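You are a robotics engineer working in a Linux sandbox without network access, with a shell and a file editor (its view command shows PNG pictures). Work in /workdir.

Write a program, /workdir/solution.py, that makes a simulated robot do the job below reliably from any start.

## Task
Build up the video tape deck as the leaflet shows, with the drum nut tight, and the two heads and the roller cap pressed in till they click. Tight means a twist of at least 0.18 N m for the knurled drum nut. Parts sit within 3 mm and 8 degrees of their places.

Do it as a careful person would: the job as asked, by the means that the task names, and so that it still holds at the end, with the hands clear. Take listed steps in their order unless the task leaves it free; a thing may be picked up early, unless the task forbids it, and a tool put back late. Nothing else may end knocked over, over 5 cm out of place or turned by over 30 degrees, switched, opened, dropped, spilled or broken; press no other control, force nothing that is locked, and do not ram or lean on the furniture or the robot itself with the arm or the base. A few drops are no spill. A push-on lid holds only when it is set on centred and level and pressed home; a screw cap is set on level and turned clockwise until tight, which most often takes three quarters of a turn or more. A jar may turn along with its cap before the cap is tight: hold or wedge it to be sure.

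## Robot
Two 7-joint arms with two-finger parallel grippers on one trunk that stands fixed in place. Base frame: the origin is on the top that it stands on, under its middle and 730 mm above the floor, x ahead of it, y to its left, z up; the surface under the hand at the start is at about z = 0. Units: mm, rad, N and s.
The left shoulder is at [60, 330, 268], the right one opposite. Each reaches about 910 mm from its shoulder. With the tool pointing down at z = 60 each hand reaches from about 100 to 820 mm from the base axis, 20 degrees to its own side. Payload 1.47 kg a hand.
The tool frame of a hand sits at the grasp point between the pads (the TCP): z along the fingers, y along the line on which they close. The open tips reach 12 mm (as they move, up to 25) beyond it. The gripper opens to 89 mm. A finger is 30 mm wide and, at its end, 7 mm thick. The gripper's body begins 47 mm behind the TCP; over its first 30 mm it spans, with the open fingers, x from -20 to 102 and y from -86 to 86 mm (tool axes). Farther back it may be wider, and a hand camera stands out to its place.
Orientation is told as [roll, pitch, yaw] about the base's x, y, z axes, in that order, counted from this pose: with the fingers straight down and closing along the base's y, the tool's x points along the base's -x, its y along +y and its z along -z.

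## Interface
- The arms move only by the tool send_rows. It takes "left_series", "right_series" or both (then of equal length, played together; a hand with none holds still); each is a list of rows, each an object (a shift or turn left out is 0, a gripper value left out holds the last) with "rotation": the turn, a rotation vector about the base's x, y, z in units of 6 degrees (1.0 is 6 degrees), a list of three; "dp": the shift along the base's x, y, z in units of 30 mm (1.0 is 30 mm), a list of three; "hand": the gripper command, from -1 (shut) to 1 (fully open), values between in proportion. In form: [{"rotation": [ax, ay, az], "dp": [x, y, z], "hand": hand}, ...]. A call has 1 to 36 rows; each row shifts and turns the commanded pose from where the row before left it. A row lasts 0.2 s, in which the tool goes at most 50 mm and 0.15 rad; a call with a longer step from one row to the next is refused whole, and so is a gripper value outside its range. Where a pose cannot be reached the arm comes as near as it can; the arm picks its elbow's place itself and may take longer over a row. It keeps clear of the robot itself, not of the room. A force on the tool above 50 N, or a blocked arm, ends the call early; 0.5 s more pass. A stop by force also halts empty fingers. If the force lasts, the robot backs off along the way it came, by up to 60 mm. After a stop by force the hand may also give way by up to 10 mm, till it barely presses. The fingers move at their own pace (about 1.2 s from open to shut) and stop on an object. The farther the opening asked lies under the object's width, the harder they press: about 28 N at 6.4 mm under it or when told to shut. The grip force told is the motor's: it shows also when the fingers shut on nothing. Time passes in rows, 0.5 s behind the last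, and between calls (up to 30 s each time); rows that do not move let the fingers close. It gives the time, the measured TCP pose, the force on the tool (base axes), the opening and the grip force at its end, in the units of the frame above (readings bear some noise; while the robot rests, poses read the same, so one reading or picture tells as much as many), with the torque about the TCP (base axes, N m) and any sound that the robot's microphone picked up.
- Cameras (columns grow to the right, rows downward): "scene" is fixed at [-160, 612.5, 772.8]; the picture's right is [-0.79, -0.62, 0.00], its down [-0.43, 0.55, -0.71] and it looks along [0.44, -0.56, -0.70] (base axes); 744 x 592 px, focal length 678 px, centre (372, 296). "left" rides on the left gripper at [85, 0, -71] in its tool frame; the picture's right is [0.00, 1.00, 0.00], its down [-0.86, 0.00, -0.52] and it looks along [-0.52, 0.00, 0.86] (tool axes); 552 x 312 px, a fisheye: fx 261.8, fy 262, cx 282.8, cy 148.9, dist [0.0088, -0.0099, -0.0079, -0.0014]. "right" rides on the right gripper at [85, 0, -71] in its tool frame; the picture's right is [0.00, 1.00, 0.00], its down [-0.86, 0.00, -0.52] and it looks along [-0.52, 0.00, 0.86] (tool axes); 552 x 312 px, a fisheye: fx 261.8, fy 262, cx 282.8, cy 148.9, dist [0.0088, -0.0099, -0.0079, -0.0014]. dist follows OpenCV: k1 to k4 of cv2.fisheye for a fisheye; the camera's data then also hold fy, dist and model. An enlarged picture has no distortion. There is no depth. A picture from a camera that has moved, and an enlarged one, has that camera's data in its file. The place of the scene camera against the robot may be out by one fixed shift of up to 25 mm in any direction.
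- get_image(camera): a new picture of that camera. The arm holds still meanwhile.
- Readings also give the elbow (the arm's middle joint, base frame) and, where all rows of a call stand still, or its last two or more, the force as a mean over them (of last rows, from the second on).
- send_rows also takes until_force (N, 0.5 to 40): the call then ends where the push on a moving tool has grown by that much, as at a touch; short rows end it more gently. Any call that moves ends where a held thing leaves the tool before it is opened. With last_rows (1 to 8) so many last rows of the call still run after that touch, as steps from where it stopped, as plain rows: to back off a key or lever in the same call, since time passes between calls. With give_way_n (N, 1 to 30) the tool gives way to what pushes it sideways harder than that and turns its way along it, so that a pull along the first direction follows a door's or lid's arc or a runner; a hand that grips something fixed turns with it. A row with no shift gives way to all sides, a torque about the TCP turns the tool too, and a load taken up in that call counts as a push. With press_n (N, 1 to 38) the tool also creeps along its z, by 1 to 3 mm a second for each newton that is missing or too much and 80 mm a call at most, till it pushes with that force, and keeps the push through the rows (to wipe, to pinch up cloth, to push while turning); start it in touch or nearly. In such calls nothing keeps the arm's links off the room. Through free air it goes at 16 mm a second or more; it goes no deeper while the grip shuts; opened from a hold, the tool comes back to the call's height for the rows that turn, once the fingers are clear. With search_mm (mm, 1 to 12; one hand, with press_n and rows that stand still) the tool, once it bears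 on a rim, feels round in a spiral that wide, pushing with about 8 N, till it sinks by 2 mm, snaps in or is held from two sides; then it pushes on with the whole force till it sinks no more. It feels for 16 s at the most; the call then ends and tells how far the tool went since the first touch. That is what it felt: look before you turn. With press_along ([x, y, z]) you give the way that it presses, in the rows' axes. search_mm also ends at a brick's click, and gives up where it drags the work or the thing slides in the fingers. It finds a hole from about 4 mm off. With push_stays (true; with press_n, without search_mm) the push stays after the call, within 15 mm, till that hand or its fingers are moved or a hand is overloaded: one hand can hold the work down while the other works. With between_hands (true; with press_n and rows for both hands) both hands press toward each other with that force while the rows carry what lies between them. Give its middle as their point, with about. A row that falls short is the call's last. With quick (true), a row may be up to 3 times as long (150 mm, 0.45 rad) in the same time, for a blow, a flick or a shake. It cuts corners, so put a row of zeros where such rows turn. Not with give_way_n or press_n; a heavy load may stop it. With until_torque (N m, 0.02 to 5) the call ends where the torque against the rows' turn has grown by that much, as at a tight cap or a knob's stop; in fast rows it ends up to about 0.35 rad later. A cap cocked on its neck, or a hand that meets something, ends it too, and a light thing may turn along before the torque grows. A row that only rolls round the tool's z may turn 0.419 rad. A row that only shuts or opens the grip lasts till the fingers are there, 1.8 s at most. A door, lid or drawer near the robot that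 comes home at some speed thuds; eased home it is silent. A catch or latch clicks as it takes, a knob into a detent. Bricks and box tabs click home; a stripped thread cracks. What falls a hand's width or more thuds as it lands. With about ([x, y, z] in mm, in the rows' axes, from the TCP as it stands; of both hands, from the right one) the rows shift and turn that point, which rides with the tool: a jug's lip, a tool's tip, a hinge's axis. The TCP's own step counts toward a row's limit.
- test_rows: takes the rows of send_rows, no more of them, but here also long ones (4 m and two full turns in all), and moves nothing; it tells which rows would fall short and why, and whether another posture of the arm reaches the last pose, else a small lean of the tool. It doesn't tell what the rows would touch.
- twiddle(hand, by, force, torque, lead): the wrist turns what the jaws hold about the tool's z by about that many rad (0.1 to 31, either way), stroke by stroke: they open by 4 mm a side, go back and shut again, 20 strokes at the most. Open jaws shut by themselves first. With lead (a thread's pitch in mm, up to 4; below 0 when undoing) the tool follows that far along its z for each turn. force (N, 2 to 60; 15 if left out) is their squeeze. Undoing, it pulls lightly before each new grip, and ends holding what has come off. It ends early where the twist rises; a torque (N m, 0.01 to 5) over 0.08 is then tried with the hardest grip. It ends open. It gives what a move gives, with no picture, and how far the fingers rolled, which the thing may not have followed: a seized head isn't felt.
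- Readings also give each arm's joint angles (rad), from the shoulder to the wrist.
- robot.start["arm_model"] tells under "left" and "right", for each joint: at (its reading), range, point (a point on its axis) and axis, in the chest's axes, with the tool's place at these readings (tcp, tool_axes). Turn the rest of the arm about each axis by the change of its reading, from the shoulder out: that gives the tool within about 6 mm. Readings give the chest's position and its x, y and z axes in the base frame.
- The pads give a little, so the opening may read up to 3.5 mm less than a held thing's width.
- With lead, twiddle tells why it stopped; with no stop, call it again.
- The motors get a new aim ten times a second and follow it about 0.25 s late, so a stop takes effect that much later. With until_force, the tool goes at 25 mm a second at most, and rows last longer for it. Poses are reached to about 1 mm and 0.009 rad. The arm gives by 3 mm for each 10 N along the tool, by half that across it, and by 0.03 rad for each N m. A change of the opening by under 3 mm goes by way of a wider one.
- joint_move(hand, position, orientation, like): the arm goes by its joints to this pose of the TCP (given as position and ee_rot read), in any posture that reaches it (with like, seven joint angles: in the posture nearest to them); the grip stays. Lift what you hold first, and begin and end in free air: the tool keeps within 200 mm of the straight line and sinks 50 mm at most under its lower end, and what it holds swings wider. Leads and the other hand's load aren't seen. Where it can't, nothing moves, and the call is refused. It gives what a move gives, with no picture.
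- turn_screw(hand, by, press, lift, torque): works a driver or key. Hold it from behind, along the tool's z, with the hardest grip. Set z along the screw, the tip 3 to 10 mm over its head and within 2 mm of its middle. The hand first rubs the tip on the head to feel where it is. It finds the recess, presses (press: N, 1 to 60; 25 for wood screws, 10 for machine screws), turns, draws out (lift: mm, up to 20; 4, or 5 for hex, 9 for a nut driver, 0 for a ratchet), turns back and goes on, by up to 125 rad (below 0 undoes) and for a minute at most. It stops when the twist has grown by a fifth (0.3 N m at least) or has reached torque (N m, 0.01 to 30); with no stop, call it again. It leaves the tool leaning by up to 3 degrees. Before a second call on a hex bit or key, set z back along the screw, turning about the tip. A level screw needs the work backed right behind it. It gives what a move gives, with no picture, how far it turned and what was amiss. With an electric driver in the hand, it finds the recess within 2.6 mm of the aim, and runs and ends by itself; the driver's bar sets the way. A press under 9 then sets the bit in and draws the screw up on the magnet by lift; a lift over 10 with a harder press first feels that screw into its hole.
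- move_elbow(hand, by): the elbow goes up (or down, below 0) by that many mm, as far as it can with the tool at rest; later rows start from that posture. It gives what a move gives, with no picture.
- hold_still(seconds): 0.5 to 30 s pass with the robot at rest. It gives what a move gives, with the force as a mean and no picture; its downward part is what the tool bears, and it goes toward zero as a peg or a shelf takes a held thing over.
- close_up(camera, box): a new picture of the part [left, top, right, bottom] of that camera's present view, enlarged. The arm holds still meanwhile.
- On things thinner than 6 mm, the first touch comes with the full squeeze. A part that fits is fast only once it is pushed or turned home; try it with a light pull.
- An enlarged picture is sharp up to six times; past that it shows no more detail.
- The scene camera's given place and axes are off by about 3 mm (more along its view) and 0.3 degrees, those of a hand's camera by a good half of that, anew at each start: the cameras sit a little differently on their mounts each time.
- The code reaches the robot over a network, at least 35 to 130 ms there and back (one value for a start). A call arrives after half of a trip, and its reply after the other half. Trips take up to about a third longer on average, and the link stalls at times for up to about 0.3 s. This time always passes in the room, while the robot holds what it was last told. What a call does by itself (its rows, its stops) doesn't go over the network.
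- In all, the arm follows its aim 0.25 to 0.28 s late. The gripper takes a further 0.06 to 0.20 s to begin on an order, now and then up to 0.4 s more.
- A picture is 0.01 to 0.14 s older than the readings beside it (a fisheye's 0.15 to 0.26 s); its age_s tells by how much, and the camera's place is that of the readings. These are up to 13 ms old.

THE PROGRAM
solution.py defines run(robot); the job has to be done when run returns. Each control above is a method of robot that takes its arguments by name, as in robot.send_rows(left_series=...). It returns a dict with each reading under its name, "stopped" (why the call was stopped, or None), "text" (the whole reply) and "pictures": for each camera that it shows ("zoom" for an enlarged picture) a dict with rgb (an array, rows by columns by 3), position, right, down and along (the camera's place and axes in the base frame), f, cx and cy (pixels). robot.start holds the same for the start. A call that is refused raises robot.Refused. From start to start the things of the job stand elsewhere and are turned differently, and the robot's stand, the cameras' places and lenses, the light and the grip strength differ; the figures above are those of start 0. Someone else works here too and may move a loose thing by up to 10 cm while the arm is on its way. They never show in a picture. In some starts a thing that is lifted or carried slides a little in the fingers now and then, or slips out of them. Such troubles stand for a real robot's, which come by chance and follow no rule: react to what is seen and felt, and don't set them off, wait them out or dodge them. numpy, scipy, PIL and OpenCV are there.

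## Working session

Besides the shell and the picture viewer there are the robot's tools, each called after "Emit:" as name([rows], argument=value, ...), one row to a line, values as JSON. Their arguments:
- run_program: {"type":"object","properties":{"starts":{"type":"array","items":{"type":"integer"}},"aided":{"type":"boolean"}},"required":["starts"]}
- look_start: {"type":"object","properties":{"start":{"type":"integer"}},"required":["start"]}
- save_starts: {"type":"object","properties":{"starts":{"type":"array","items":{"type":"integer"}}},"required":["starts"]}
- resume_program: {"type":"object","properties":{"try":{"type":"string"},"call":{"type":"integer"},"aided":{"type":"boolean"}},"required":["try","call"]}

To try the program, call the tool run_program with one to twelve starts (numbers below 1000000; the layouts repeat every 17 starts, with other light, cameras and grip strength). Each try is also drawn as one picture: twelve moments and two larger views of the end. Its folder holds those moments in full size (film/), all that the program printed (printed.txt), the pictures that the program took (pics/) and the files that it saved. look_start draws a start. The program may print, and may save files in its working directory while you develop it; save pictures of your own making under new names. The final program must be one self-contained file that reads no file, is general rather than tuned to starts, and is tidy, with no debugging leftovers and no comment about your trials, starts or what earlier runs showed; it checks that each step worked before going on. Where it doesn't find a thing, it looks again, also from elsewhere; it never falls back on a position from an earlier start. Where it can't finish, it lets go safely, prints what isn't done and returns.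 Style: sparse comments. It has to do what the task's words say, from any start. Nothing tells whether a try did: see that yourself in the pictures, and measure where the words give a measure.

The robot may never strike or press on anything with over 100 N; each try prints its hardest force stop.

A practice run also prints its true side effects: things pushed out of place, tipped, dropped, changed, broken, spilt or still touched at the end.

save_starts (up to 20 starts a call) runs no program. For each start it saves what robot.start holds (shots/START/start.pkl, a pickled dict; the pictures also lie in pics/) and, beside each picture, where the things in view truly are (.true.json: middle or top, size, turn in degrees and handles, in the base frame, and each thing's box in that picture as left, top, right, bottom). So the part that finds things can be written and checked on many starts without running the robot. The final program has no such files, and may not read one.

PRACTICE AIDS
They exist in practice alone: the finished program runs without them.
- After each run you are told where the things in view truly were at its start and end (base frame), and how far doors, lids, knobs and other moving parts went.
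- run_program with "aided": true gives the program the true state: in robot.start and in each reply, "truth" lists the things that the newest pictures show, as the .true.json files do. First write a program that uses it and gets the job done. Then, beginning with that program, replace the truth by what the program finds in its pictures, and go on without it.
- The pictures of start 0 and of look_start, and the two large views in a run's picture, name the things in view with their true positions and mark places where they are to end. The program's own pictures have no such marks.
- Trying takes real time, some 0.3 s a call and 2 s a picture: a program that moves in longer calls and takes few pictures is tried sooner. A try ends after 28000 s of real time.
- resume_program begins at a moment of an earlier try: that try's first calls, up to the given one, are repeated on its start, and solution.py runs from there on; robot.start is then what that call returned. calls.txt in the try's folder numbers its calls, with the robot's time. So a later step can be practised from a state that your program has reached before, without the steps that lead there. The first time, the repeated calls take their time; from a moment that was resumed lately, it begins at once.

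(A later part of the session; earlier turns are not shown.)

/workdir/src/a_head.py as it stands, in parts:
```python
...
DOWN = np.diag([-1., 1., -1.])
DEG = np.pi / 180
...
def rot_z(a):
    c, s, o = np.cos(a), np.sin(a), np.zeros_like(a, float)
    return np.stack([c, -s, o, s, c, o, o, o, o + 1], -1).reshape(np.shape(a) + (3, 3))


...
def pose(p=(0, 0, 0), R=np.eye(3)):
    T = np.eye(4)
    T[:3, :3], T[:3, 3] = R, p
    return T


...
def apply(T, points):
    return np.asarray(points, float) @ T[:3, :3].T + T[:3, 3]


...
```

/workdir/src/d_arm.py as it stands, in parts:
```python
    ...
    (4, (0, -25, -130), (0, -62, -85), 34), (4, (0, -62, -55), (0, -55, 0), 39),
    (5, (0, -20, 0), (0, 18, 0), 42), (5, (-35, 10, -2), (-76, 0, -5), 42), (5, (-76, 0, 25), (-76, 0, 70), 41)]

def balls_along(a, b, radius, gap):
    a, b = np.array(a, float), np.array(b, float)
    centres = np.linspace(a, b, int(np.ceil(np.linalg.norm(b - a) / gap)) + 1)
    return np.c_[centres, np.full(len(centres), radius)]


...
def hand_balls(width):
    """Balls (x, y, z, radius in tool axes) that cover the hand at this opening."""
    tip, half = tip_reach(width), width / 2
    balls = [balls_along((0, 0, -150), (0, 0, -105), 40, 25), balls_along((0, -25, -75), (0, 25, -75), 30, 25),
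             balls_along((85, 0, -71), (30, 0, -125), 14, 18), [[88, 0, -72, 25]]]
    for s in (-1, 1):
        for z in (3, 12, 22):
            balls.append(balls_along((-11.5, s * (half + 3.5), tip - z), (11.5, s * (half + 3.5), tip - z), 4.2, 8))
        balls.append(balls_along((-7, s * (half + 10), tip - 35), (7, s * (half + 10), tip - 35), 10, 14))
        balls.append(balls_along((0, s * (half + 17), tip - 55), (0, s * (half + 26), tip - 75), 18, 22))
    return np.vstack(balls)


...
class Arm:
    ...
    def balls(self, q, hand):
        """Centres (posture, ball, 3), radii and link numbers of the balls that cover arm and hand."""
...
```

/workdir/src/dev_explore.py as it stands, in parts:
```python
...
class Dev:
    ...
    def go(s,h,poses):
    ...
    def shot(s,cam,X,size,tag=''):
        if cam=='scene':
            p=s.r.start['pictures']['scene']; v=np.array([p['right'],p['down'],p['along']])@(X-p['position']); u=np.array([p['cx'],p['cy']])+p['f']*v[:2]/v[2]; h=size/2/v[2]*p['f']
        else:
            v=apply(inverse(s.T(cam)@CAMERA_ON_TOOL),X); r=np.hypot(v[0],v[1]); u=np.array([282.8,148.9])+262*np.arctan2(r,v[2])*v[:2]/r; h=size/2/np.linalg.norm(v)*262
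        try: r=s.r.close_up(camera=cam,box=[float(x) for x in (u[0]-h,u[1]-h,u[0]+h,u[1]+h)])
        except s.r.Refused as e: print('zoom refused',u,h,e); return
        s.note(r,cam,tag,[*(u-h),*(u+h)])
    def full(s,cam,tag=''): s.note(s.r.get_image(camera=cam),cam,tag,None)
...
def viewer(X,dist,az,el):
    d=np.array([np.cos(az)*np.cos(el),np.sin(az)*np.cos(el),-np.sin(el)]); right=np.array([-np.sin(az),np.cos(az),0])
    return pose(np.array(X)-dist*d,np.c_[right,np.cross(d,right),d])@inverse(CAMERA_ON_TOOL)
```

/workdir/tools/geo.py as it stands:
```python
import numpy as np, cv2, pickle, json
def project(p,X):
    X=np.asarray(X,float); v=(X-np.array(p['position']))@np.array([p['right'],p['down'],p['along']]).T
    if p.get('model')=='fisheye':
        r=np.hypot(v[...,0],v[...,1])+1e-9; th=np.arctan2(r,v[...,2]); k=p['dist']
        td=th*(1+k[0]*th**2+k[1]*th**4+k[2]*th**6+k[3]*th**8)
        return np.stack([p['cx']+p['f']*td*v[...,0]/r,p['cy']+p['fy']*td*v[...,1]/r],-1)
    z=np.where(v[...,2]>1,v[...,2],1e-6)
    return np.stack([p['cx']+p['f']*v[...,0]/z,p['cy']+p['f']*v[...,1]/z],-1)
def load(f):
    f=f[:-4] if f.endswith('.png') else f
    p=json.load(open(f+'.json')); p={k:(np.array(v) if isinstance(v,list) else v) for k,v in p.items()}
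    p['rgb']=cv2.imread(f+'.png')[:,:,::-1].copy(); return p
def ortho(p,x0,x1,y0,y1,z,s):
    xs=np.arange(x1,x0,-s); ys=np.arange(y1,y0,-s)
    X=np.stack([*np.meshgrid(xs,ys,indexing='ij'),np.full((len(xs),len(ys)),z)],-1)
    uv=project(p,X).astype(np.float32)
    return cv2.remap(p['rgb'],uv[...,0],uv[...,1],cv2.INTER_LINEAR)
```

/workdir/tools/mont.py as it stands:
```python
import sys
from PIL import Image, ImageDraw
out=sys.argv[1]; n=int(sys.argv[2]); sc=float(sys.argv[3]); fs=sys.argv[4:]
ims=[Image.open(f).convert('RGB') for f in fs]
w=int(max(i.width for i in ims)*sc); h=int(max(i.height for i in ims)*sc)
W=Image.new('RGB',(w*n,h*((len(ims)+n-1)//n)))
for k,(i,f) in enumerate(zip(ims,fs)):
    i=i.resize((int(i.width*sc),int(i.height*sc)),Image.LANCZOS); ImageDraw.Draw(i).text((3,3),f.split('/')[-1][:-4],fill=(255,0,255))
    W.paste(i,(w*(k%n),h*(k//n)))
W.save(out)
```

View /workdir/out/m.png

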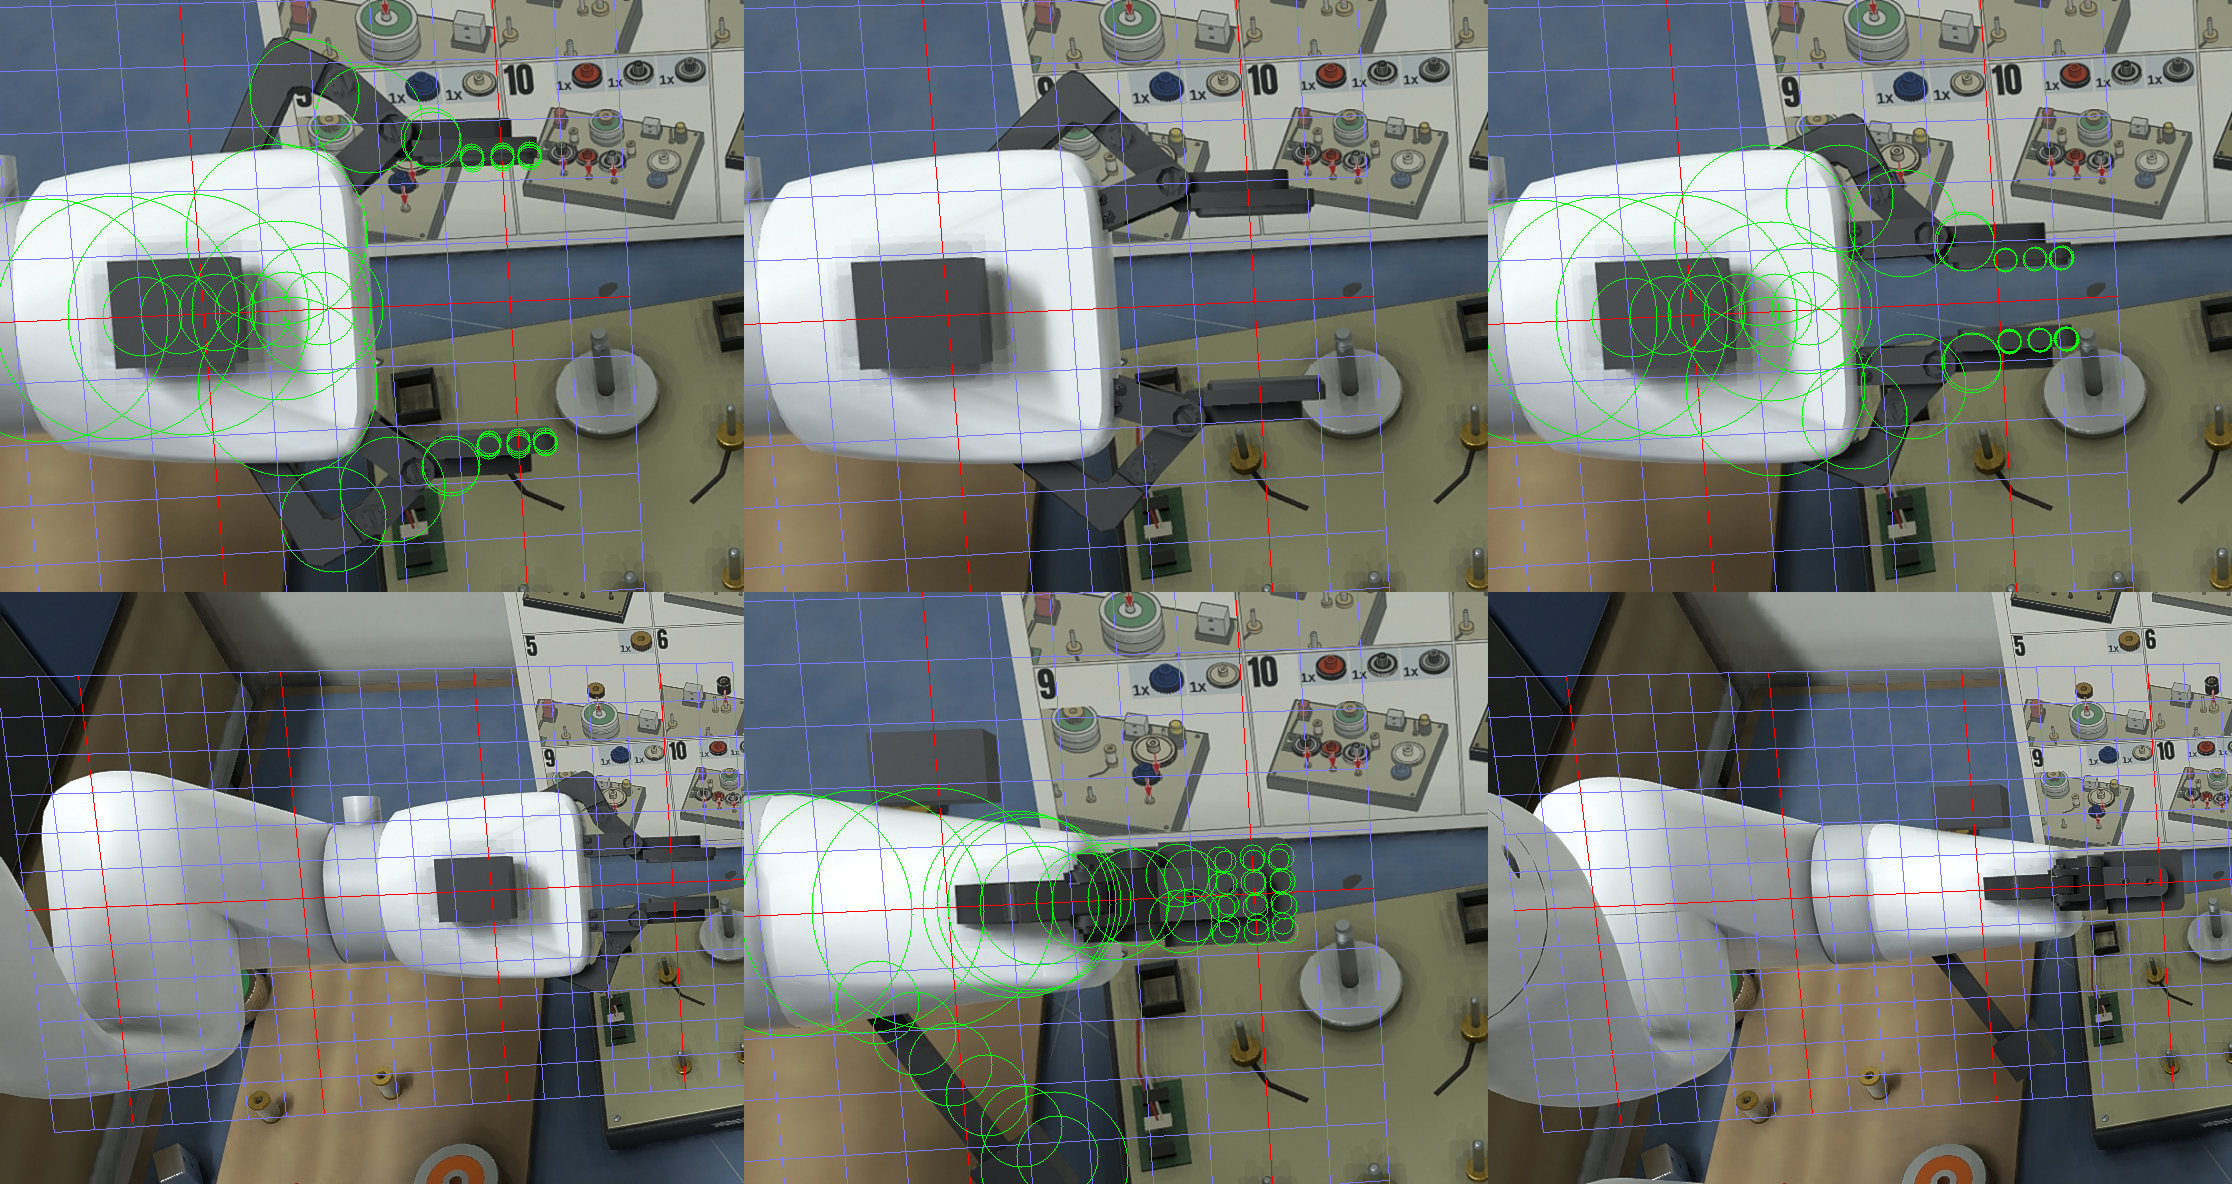

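View /workdir/out/m2.png

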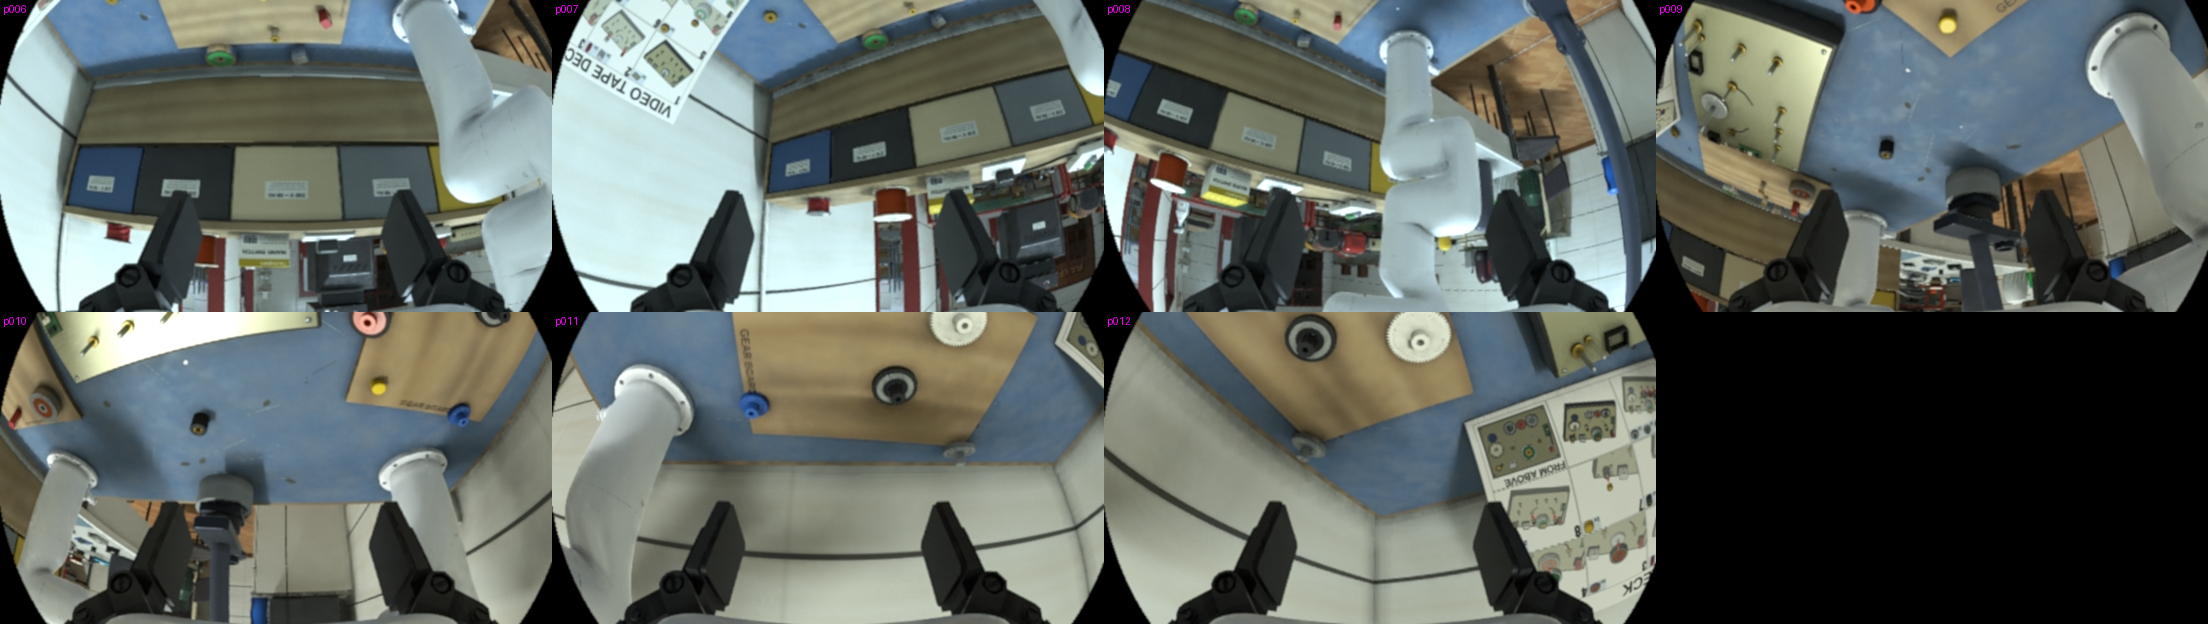

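```bash
cd /workdir; cat > /tmp/a.py <<'E'
import sys; sys.path.insert(0,'tools')
from geo import *
def ray(p,u,v):
    x=np.array([(u-p['cx'])/p['f'],(v-p['cy'])/p['fy']]); td=np.linalg.norm(x); th=td;k=p['dist']
    for _ in range(9): th=td/(1+k[0]*th**2+k[1]*th**4+k[2]*th**6+k[3]*th**8)
    return np.r_[np.sin(th)*x/td,np.cos(th)]@np.array([p['right'],p['down'],p['along']])
def plane(p,y,x0,x1,z0,z1,s):
    xs=np.arange(x0,x1,s); zs=np.arange(z1,z0,-s); X=np.stack([*np.meshgrid(xs,zs)],-1); X=np.stack([X[...,0],0*X[...,0]+y,X[...,1]],-1)
    uv=project(p,X).astype(np.float32); return cv2.remap(p['rgb'],uv[...,0],uv[...,1],cv2.INTER_CUBIC)
ims=[]
for n in (6,7,8):
    o=plane(load(f'runs/005_start4/p{n:03d}'),500,100,800,-60,420,1.4)
    for z in (0,315): cv2.line(o,(0,int((420-z)/1.4)),(600,int((420-z)/1.4)),(255,0,0),1)
    for x in range(200,800,100): cv2.line(o,(int((x-100)/1.4),0),(int((x-100)/1.4),500),(255,255,0),1)
    ims.append(o)
a=np.hstack(ims); ims=[]
for n,(y0,y1) in ((6,(380,560)),(8,(380,560)),(11,(-560,-380)),(12,(-560,-380))):
    o=ortho(load(f'runs/005_start4/p{n:03d}'),500,840,y0,y1,0,.5)[::2,:]
    for y in range(y0,y1,20): cv2.line(o,(int((y1-y)*2),0),(int((y1-y)*2),20 if abs(y)!=500 else 400),(255,0,0),1)
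    cv2.line(o,(0,840-770),(500,840-770),(255,0,0),1); ims.append(o)
b=np.hstack(ims); W=np.zeros((a.shape[0]+b.shape[0],1500,3),np.uint8); W[:a.shape[0],:a.shape[1]]=a; W[a.shape[0]:,:b.shape[1]]=b
cv2.imwrite('out/m.png',W[:,:,::-1])
E
python3 /tmp/a.py
python3 - <<'E'
import re
s=open('/workdir/src/d_arm.py').read()
a=s.index("    balls = [balls_along((0, 0, -150)"); b=s.index("    return np.vstack(balls)")
s=s[:a]+'''    balls = [balls_along((0, 0, -165), (0, 0, -140), 41, 25), balls_along((0, -16, -115), (0, 16, -115), 35, 32),
             balls_along((0, -24, -88), (0, 24, -88), 30, 24), balls_along((0, -30, -66), (0, 30, -66), 24, 20),
             balls_along((70, 0, -88), (40, 0, -120), 13, 16), [[87, 0, -72, 25]]]
    for s in (-1, 1):
        balls.append(balls_along((-12, s * (half + 3.5), tip - 3), (12, s * (half + 3.5), tip - 3), 4, 6))
        for z in (14, 26, 38):
            balls.append(balls_along((-9, s * (half + 7), tip - z), (9, s * (half + 7), tip - z), 7.5, 9))
        balls.append(balls_along((0, s * (half + 10), tip - 55), (0, s * (half + 25), tip - 77), 19, 28))
        balls.append([[0, s * (half + 13), tip - 92, 17]])
'''+s[b:]
s=s.replace("(5, (-35, 10, -2), (-76, 0, -5), 42), (5, (-76, 0, 25), (-76, 0, 70), 41)]","(5, (-35, 10, -12), (-76, 0, -36), 41), (5, (-76, 0, 0), (-76, 0, 70), 40)]")
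open('/workdir/src/d_arm.py','w').write(s)
E
cat src/a_head.py src/d_arm.py src/dev_explore.py > solution.py; cat >> solution.py <<'E'
def run(robot):
    D=Dev(robot)
    D.go('right',[pose([330,-280,250],rot_z(a)@DOWN) for a in (0,.5,-.5)])
    D.go('left',[pose([330,280,300],rot_z(a)@DOWN) for a in (0,.5,-.5)])
    th={}
    for cam in ('scene','left','right'):
        for t in robot.get_image(camera=cam)['truth']: th[(t['name'],tuple(t['centre']))]=t
    deck=[t for t in th.values() if 'video' in t['name']][0]; Td=pose([*deck['centre'][:2],0],rot_z(deck['yaw']*DEG))
    for h in ('left','right'):
        for az,el,dist in ((0,88,330),(90,60,300),(180,60,300),(-90,60,300),(0,55,300)):
            X=apply(Td,[0,0,35])
            if (h=='left' or el==88) and D.go(h,[viewer(X,dist,(az+d)*DEG,el*DEG) for d in (-10,0,10)]):
                D.full(h,'deck'); D.shot(h,X,340,'deck')
                if h=='left':
                  for a in (-85,0,85):
                    for b in (-45,45): D.shot(h,apply(Td,[a,b,35]),125,'deckpart')
        for (name,c),t in th.items():
            if max(t['size'])<60 and (c[1]>0)==(h=='left'):
                base=np.arctan2(c[1],c[0]-100)
                for az,el in ((base,80),(base+.5,50)):
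                    if D.go(h,[viewer(c,210,az+d*DEG,el*DEG) for d in (-20,0,20)]): D.shot(h,c,max(t['size'])*1.2+25,name)
        D.go(h,[pose([330,280 if h=='left' else -280,300],rot_z(a)@DOWN) for a in (0,.5,-.5)])
E
```

```text
Traceback (most recent call last):
  File "/tmp/a.py", line 21, in <module>
    b=np.hstack(ims); W=np.zeros((a.shape[0]+b.shape[0],1500,3),np.uint8); W[:a.shape[0],:a.shape[1]]=a; W[a.shape[0]:,:b.shape[1]]=b
                                                                           ~^^^^^^^^^^^^^^^^^^^^^^^^^
ValueError: could not broadcast input array from shape (343,1503,3) into shape (343,1500,3)
```

View /workdir/out/m.png

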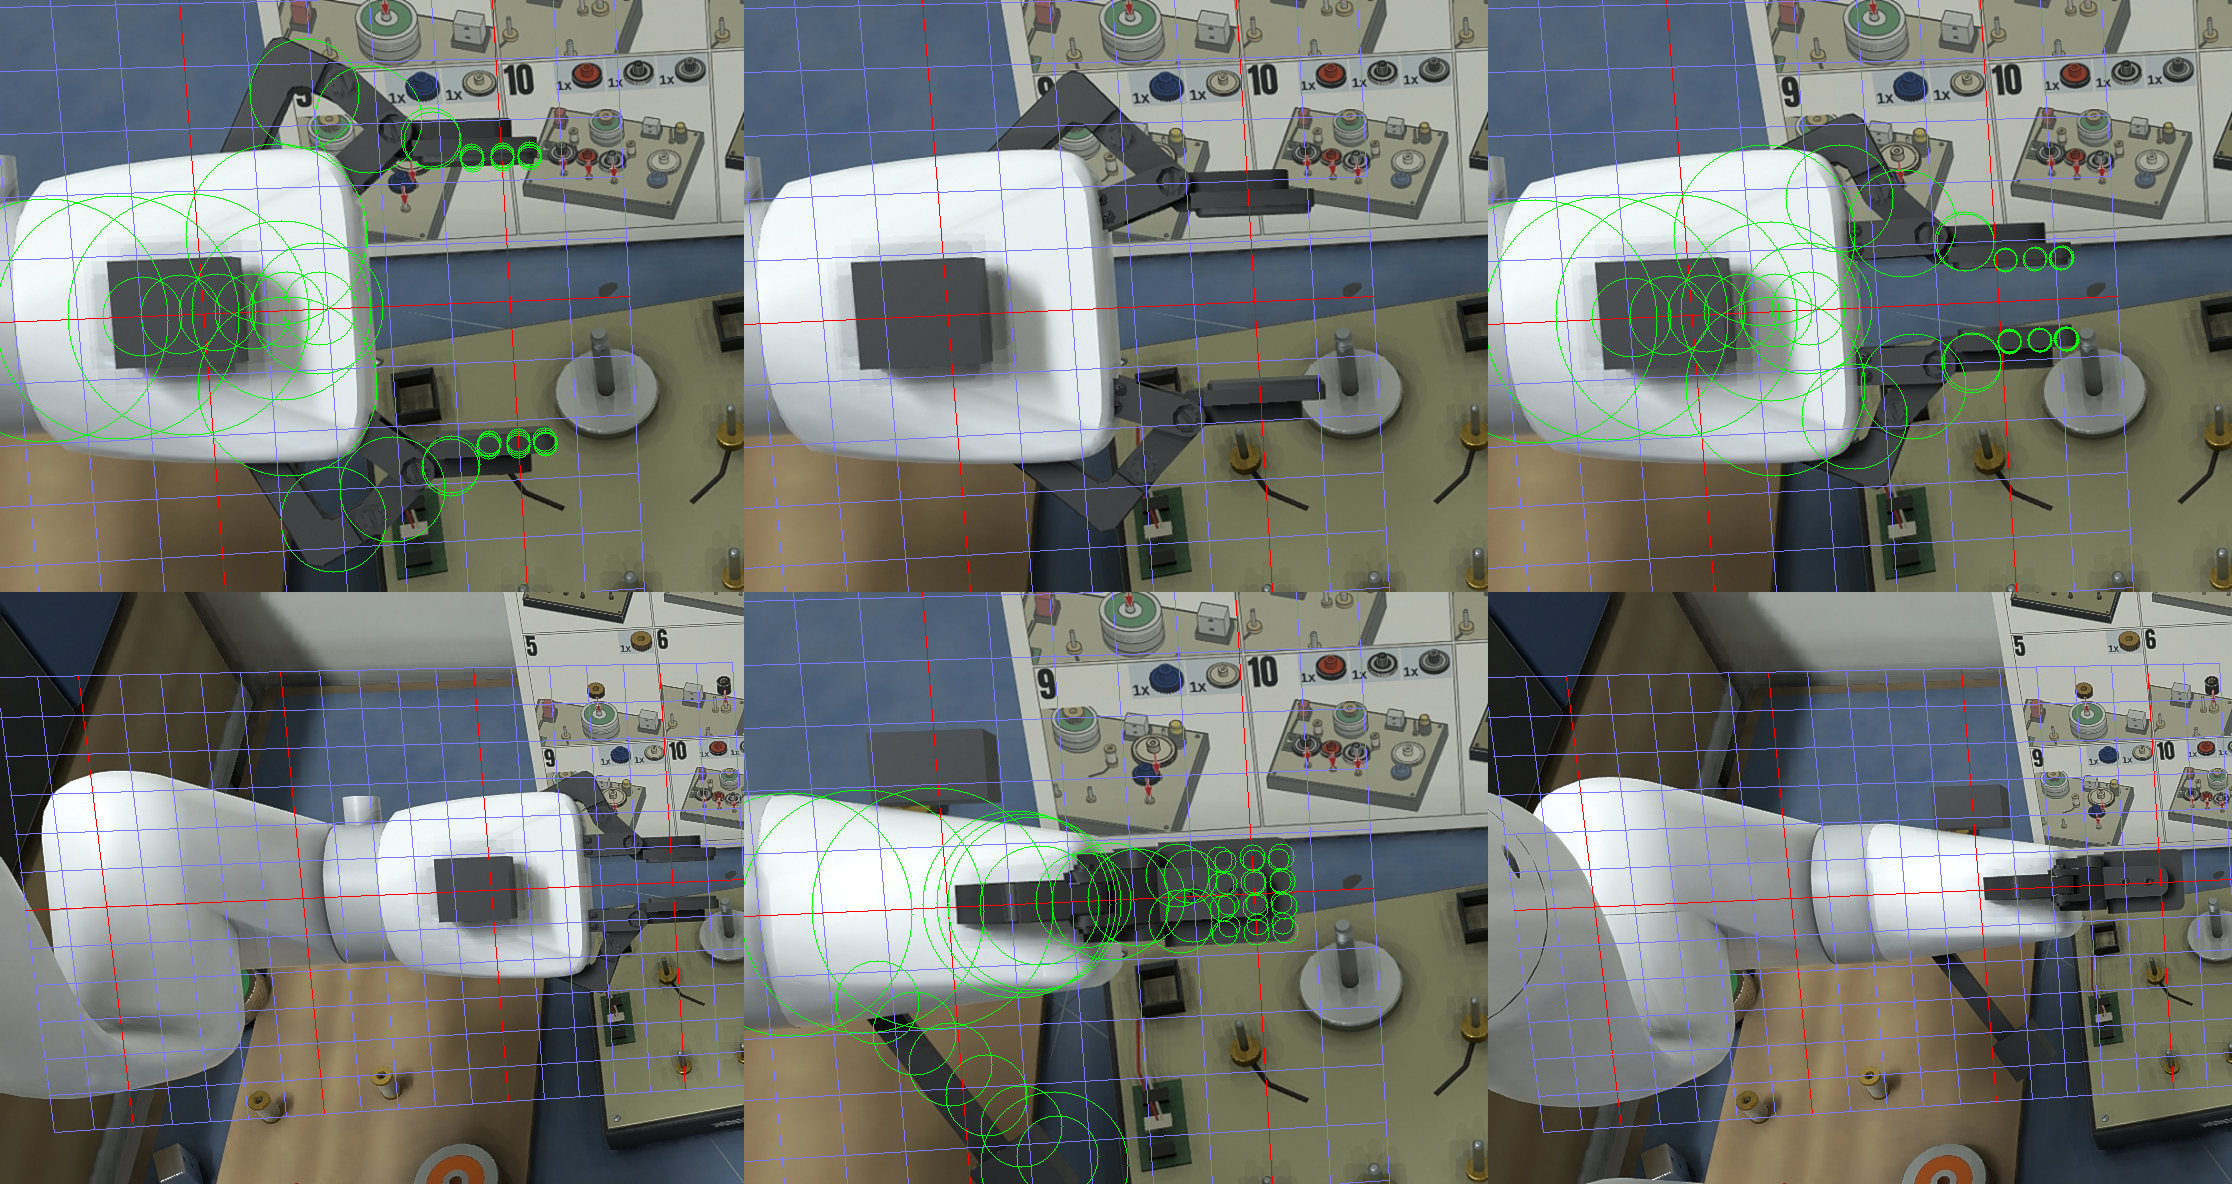

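Emit:
run_program(starts=[12], aided=true)

```text
start 12: the program ran to its end; ended at 83 s after 100 calls; force stops 0; side effects: none; picture: runs/006_start12/film.png
truly, at the start (base frame, mm): video tape deck middle [380.0, 11.0, 42.0], turned -92.0 degrees; large white gear middle [438.0, -313.0, 19.0], turned 36.0 degrees; small blue gear middle [297.0, -411.0, 19.0], turned 173.0 degrees; grey reel table middle [225.0, -372.0, 22.0], turned 142.0 degrees; black reel table middle [187.0, -55.0, 13.0], turned 46.0 degrees; orange clutch wheel middle [476.0, -218.0, 16.0], turned 44.0 degrees; dull lower drum middle [295.0, 323.0, 18.0], turned 12.0 degrees; green-topped head drum middle [441.0, 204.0, 17.0], turned -114.0 degrees; white guide roller middle [513.0, 419.0, 13.0], turned 30.0 degrees; white guide roller middle [532.0, 255.0, 13.0], turned -70.0 degrees; rubber pinch roller middle [203.0, -240.0, 10.0], turned -97.0 degrees; knurled drum nut middle [360.0, 448.0, 7.0], turned 107.0 degrees; red erase head middle [236.0, 296.0, 24.0], turned 104.0 degrees; silver sound head middle [237.0, 169.0, 9.0], turned 136.0 degrees; yellow roller cap middle [354.0, -414.0, 15.0], turned 2.0 degrees; thick copper wire spool middle [463.0, 566.0, 345.0], turned 86.0 degrees
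truly, at the end (base frame, mm): video tape deck middle [343.0, -24.0, 42.0], turned -93.0 degrees; large white gear middle [438.0, -313.0, 19.0], turned 36.0 degrees; small blue gear middle [297.0, -411.0, 19.0], turned 173.0 degrees; grey reel table middle [225.0, -372.0, 22.0], turned 142.0 degrees; black reel table middle [187.0, -55.0, 13.0], turned 46.0 degrees; orange clutch wheel middle [476.0, -218.0, 16.0], turned 44.0 degrees; dull lower drum middle [295.0, 323.0, 18.0], turned 12.0 degrees; green-topped head drum middle [441.0, 204.0, 17.0], turned -114.0 degrees; white guide roller middle [513.0, 419.0, 13.0], turned 30.0 degrees; white guide roller middle [532.0, 255.0, 13.0], turned -70.0 degrees; rubber pinch roller middle [203.0, -240.0, 10.0], turned -97.0 degrees; knurled drum nut middle [360.0, 448.0, 7.0], turned 107.0 degrees; red erase head middle [236.0, 296.0, 24.0], turned 104.0 degrees; silver sound head middle [237.0, 169.0, 9.0], turned 136.0 degrees; yellow roller cap middle [354.0, -414.0, 15.0], turned 2.0 degrees; parts carton middle [343.0, 563.0, 343.0], turned 170.0 degrees
.94 ] 193
go left 259 cl 46 legs 1 t 0.1 [-0.359  0.499  1.13   2.071  2.385 -0.967  1.887]
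FAILED left [528.557 426.391 122.94 ] 109
go left 243 cl 40 legs 2 t 0.0 [-0.395  0.442  0.468  1.839  2.711 -0.859  1.244]
FAILED left [548.932 258.154 122.94 ] 104
FAILED left [500.961 229.685 116.823] 218
FAILED left [373.219 459.041 116.94 ] 223
go left 294 cl 36 legs 1 t 0.1 [-0.576  0.13   0.523  2.287  2.819 -0.755  1.726]
  differs [ 0.049  0.001 -0.054 -0.004  0.01  -0.001 -0.01 ]
go left 282 cl 16 legs 2 t 0.1 [-1.638  0.492  1.702  2.476  2.908 -0.987  1.084]
go left 260 cl 42 legs 2 t 0.1 [-1.728  0.247  2.426  2.598  2.787 -0.877  2.609]
  differs [ 0.096  0.046 -0.057  0.005 -0.048 -0.014  0.053]
  differs [ 0.073  0.024 -0.056  0.006 -0.031 -0.008  0.039]
go left 277 cl 22 legs 1 t 0.1 [-0.867  0.522  1.465  2.351  2.909 -0.902  1.325]
go left 261 cl 38 legs 1 t 0.0 [-0.299  0.135  1.443  2.423  2.784 -0.825  2.449]
  differs [ 0.044 -0.02  -0.055 -0.002  0.024  0.005 -0.026]
go left 302 cl 39 legs 1 t 0.0 [-1.74   0.37   2.219  2.041  2.841 -1.341  1.084]
  differs [ 0.078  0.04  -0.039  0.003 -0.04  -0.015  0.05 ]
go right 92 cl 90 legs 1 t 0.0 [ 0.4    0.325  0.231  1.551  0.287  1.635 -2.368]
go right 203 cl 21 legs 2 t 0.1 [-0.094  0.148  0.053  2.134  0.127  1.21  -2.85 ]
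go right 267 cl 48 legs 1 t 0.1 [-0.151 -0.38   0.274  2.782  0.084  0.583 -2.85 ]
  differs [ 0.057  0.008 -0.061 -0.002 -0.039 -0.002  0.028]
FAILED right [ 298.684 -428.141  128.94 ] 260
go right 202 cl 40 legs 1 t 0.1 [-1.055 -0.418  0.771  2.644 -2.842 -0.702  0.442]
FAILED right [ 224.571 -389.218  131.94 ] 284
go right 166 cl 9 legs 1 t 0.0 [-0.539 -0.623  0.507  2.834 -2.92  -0.794  0.843]
go right 281 cl 46 legs 1 t 0.0 [-0.258  0.062  0.96   2.415 -2.657 -0.735  1.244]
go right 271 cl 10 legs 1 t 0.0 [-0.26  -0.523  1.327  2.467 -2.558 -0.78   0.361]
FAILED right [ 487.047 -231.214  125.94 ] 158
go right 244 cl 45 legs 1 t 0.0 [-1.814 -0.562  1.823  2.101 -2.416 -0.851 -0.361]
go right 224 cl 11 legs 1 t 0.0 [-1.616 -0.823  1.304  2.738 -2.252 -1.341 -0.281]
  differs [ 0.028  0.067 -0.009 -0.007 -0.029  0.048  0.051]
go right 163 cl 17 legs 3 t 0.1 [-0.095 -0.438  0.89   2.689 -2.88  -0.786  1.565]
  differs [-0.027 -0.019 -0.006 -0.     0.048 -0.01  -0.064]
FAILED right [ 357.443 -430.876  124.94 ] 234
go right 280 cl 44 legs 1 t 0.0 [-1.395 -0.267  1.152  2.471 -2.894 -0.668  0.442]
go right 302 cl 42 legs 1 t 0.1 [-1.145 -0.431  0.969  2.048 -2.782 -1.362  0.201]
```

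```bash
cd /workdir; sed -i 's/,1500,3/,1503,3/' /tmp/a.py; python3 /tmp/a.py; python3 - <<'E'
import json,glob
last=None
for f in sorted(glob.glob('/workdir/runs/006_start12/p0*.json')):
    p=json.load(open(f)); d=[t for t in p['truth'] if 'video' in t['name']]
    print(f[-9:-5],p['tag'][:9],(d[0]['centre'][0] if d else ''),end=' | ')
E
python3 tools/mont.py out/m2.png 4 1 runs/006_start12/p00[1-7].png runs/006_start12/p009.png
```

```text
p000 deck 380.0 | p001 deck 380.0 | p002 deckpart 380.0 | p003 deckpart 380.0 | p004 deckpart 380.0 | p005 deckpart 380.0 | p006 deckpart 380.0 | p007 deckpart 380.0 | p008 deck 380.0 | p009 deck 380.0 | p010 deckpart 380.0 | p011 deckpart 380.0 | p012 deckpart 380.0 | p013 deckpart 380.0 | p014 deckpart 380.0 | p015 deckpart 380.0 | p016 deck 380.0 | p017 deck 380.0 | p018 deckpart 380.0 | p019 deckpart 380.0 | p020 deckpart 380.0 | p021 deckpart 380.0 | p022 deckpart 380.0 | p023 deckpart 380.0 | p024 deck 380.0 | p025 deck 380.0 | p026 deckpart 380.0 | p027 deckpart 380.0 | p028 deckpart 380.0 | p029 deckpart 380.0 | p030 deckpart 380.0 | p031 deckpart 380.0 | p032 deck 380.0 | p033 deck 380.0 | p034 deckpart 380.0 | p035 deckpart 380.0 | p036 deckpart 380.0 | p037 deckpart 380.0 | p038 deckpart 380.0 | p039 deckpart 380.0 | p040 dull lowe 380.0 | p041 dull lowe 380.0 | p042 green-top 371.0 | p043 white gui 343.0 | p044 knurled d 343.0 | p045 red erase 343.0 | p046 red erase 343.0 | p047 silver so 343.0 | p048 silver so 343.0 | p049 deck 343.0 | p050 deck 343.0 | p051 large whi 343.0 | p052 large whi 343.0 | p053 small blu 343.0 | p054 grey reel 343.0 | p055 black ree 343.0 | p056 black ree 343.0 | p057 orange cl 343.0 | p058 rubber pi 343.0 | p059 rubber pi 343.0 | p060 yellow ro 343.0 | 
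```

View /workdir/out/m.png

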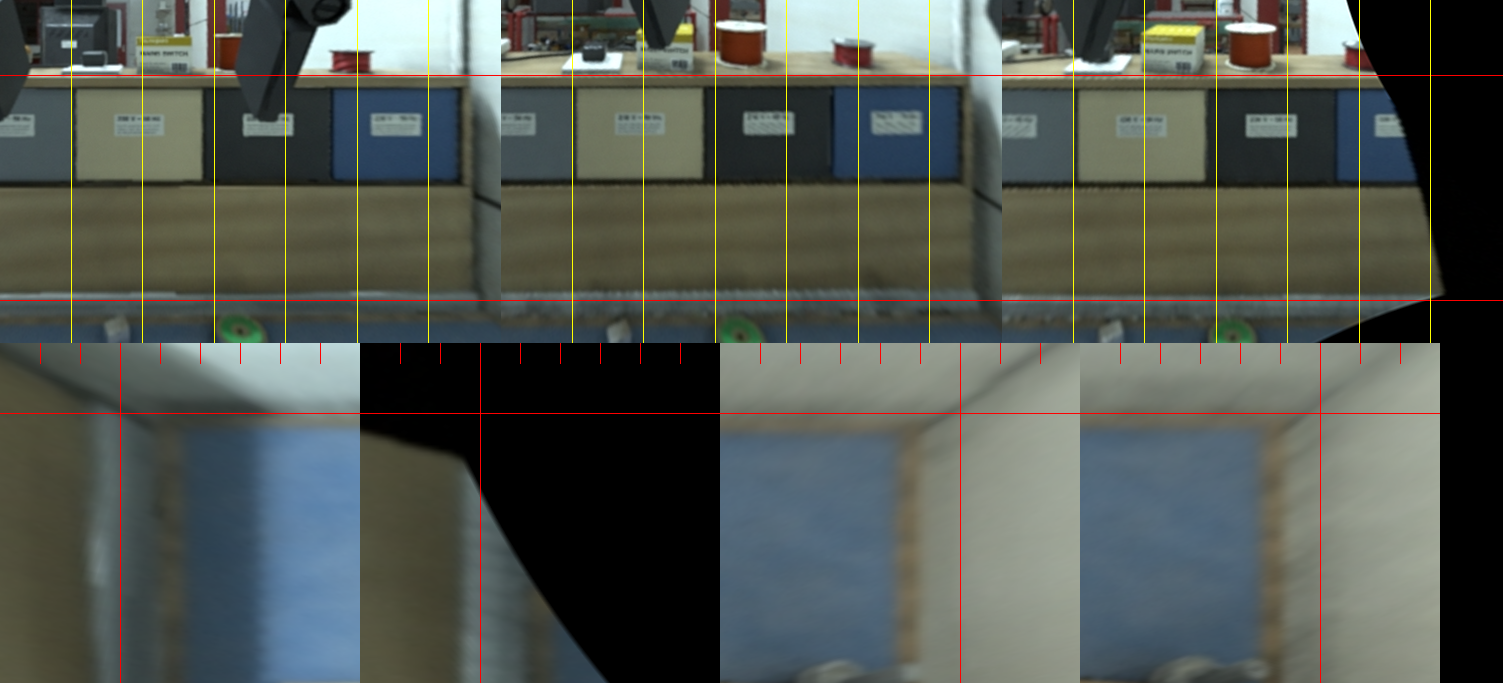

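View /workdir/out/m2.png

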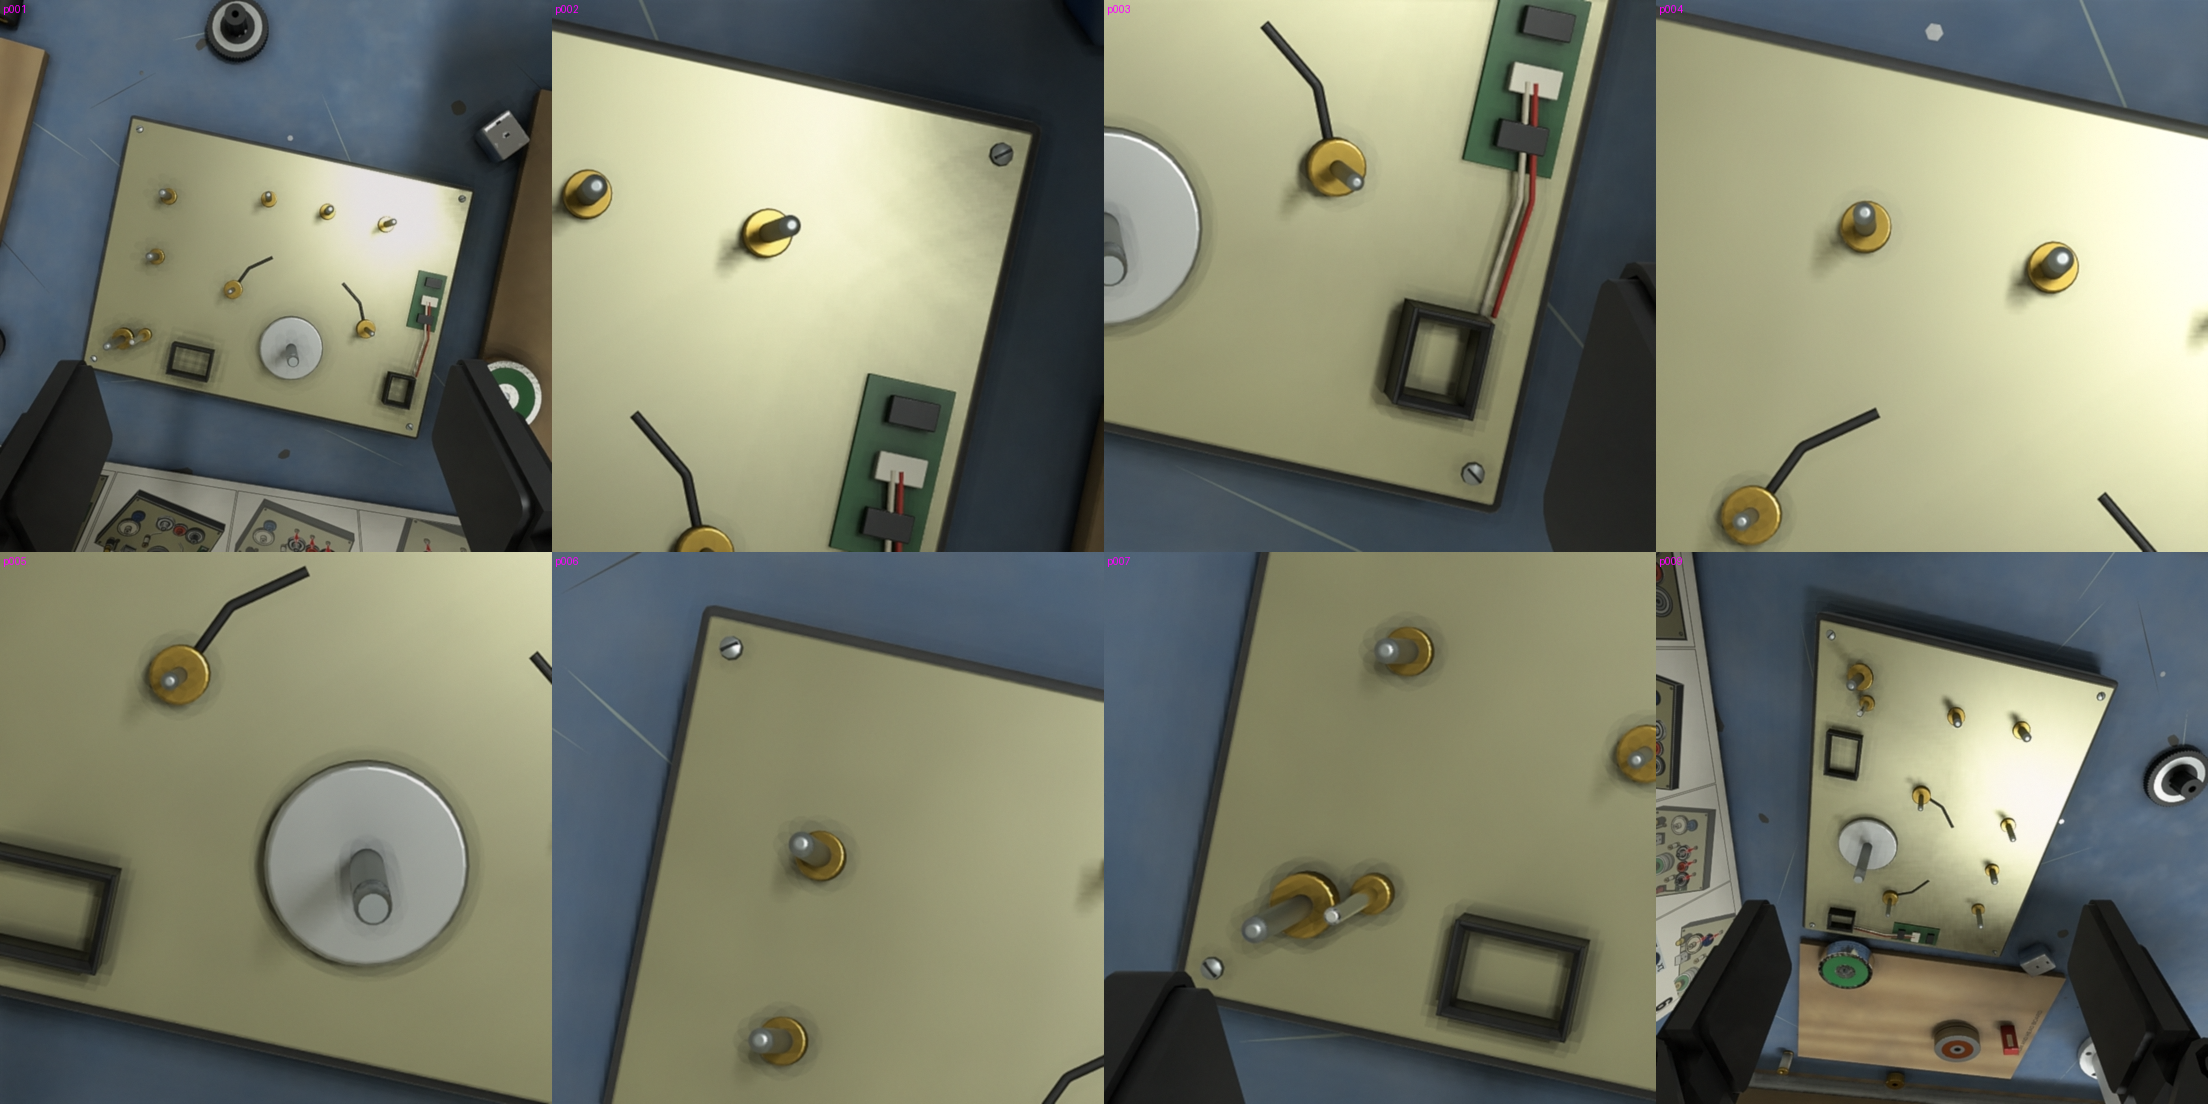

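```bash
cd /workdir; python3 tools/mont.py out/m2.png 5 0.8 runs/006_start12/p04[0-8].png runs/006_start12/p05[1-9].png runs/006_start12/p060.png runs/006_start12/p029.png
```

```text
(no output)
```

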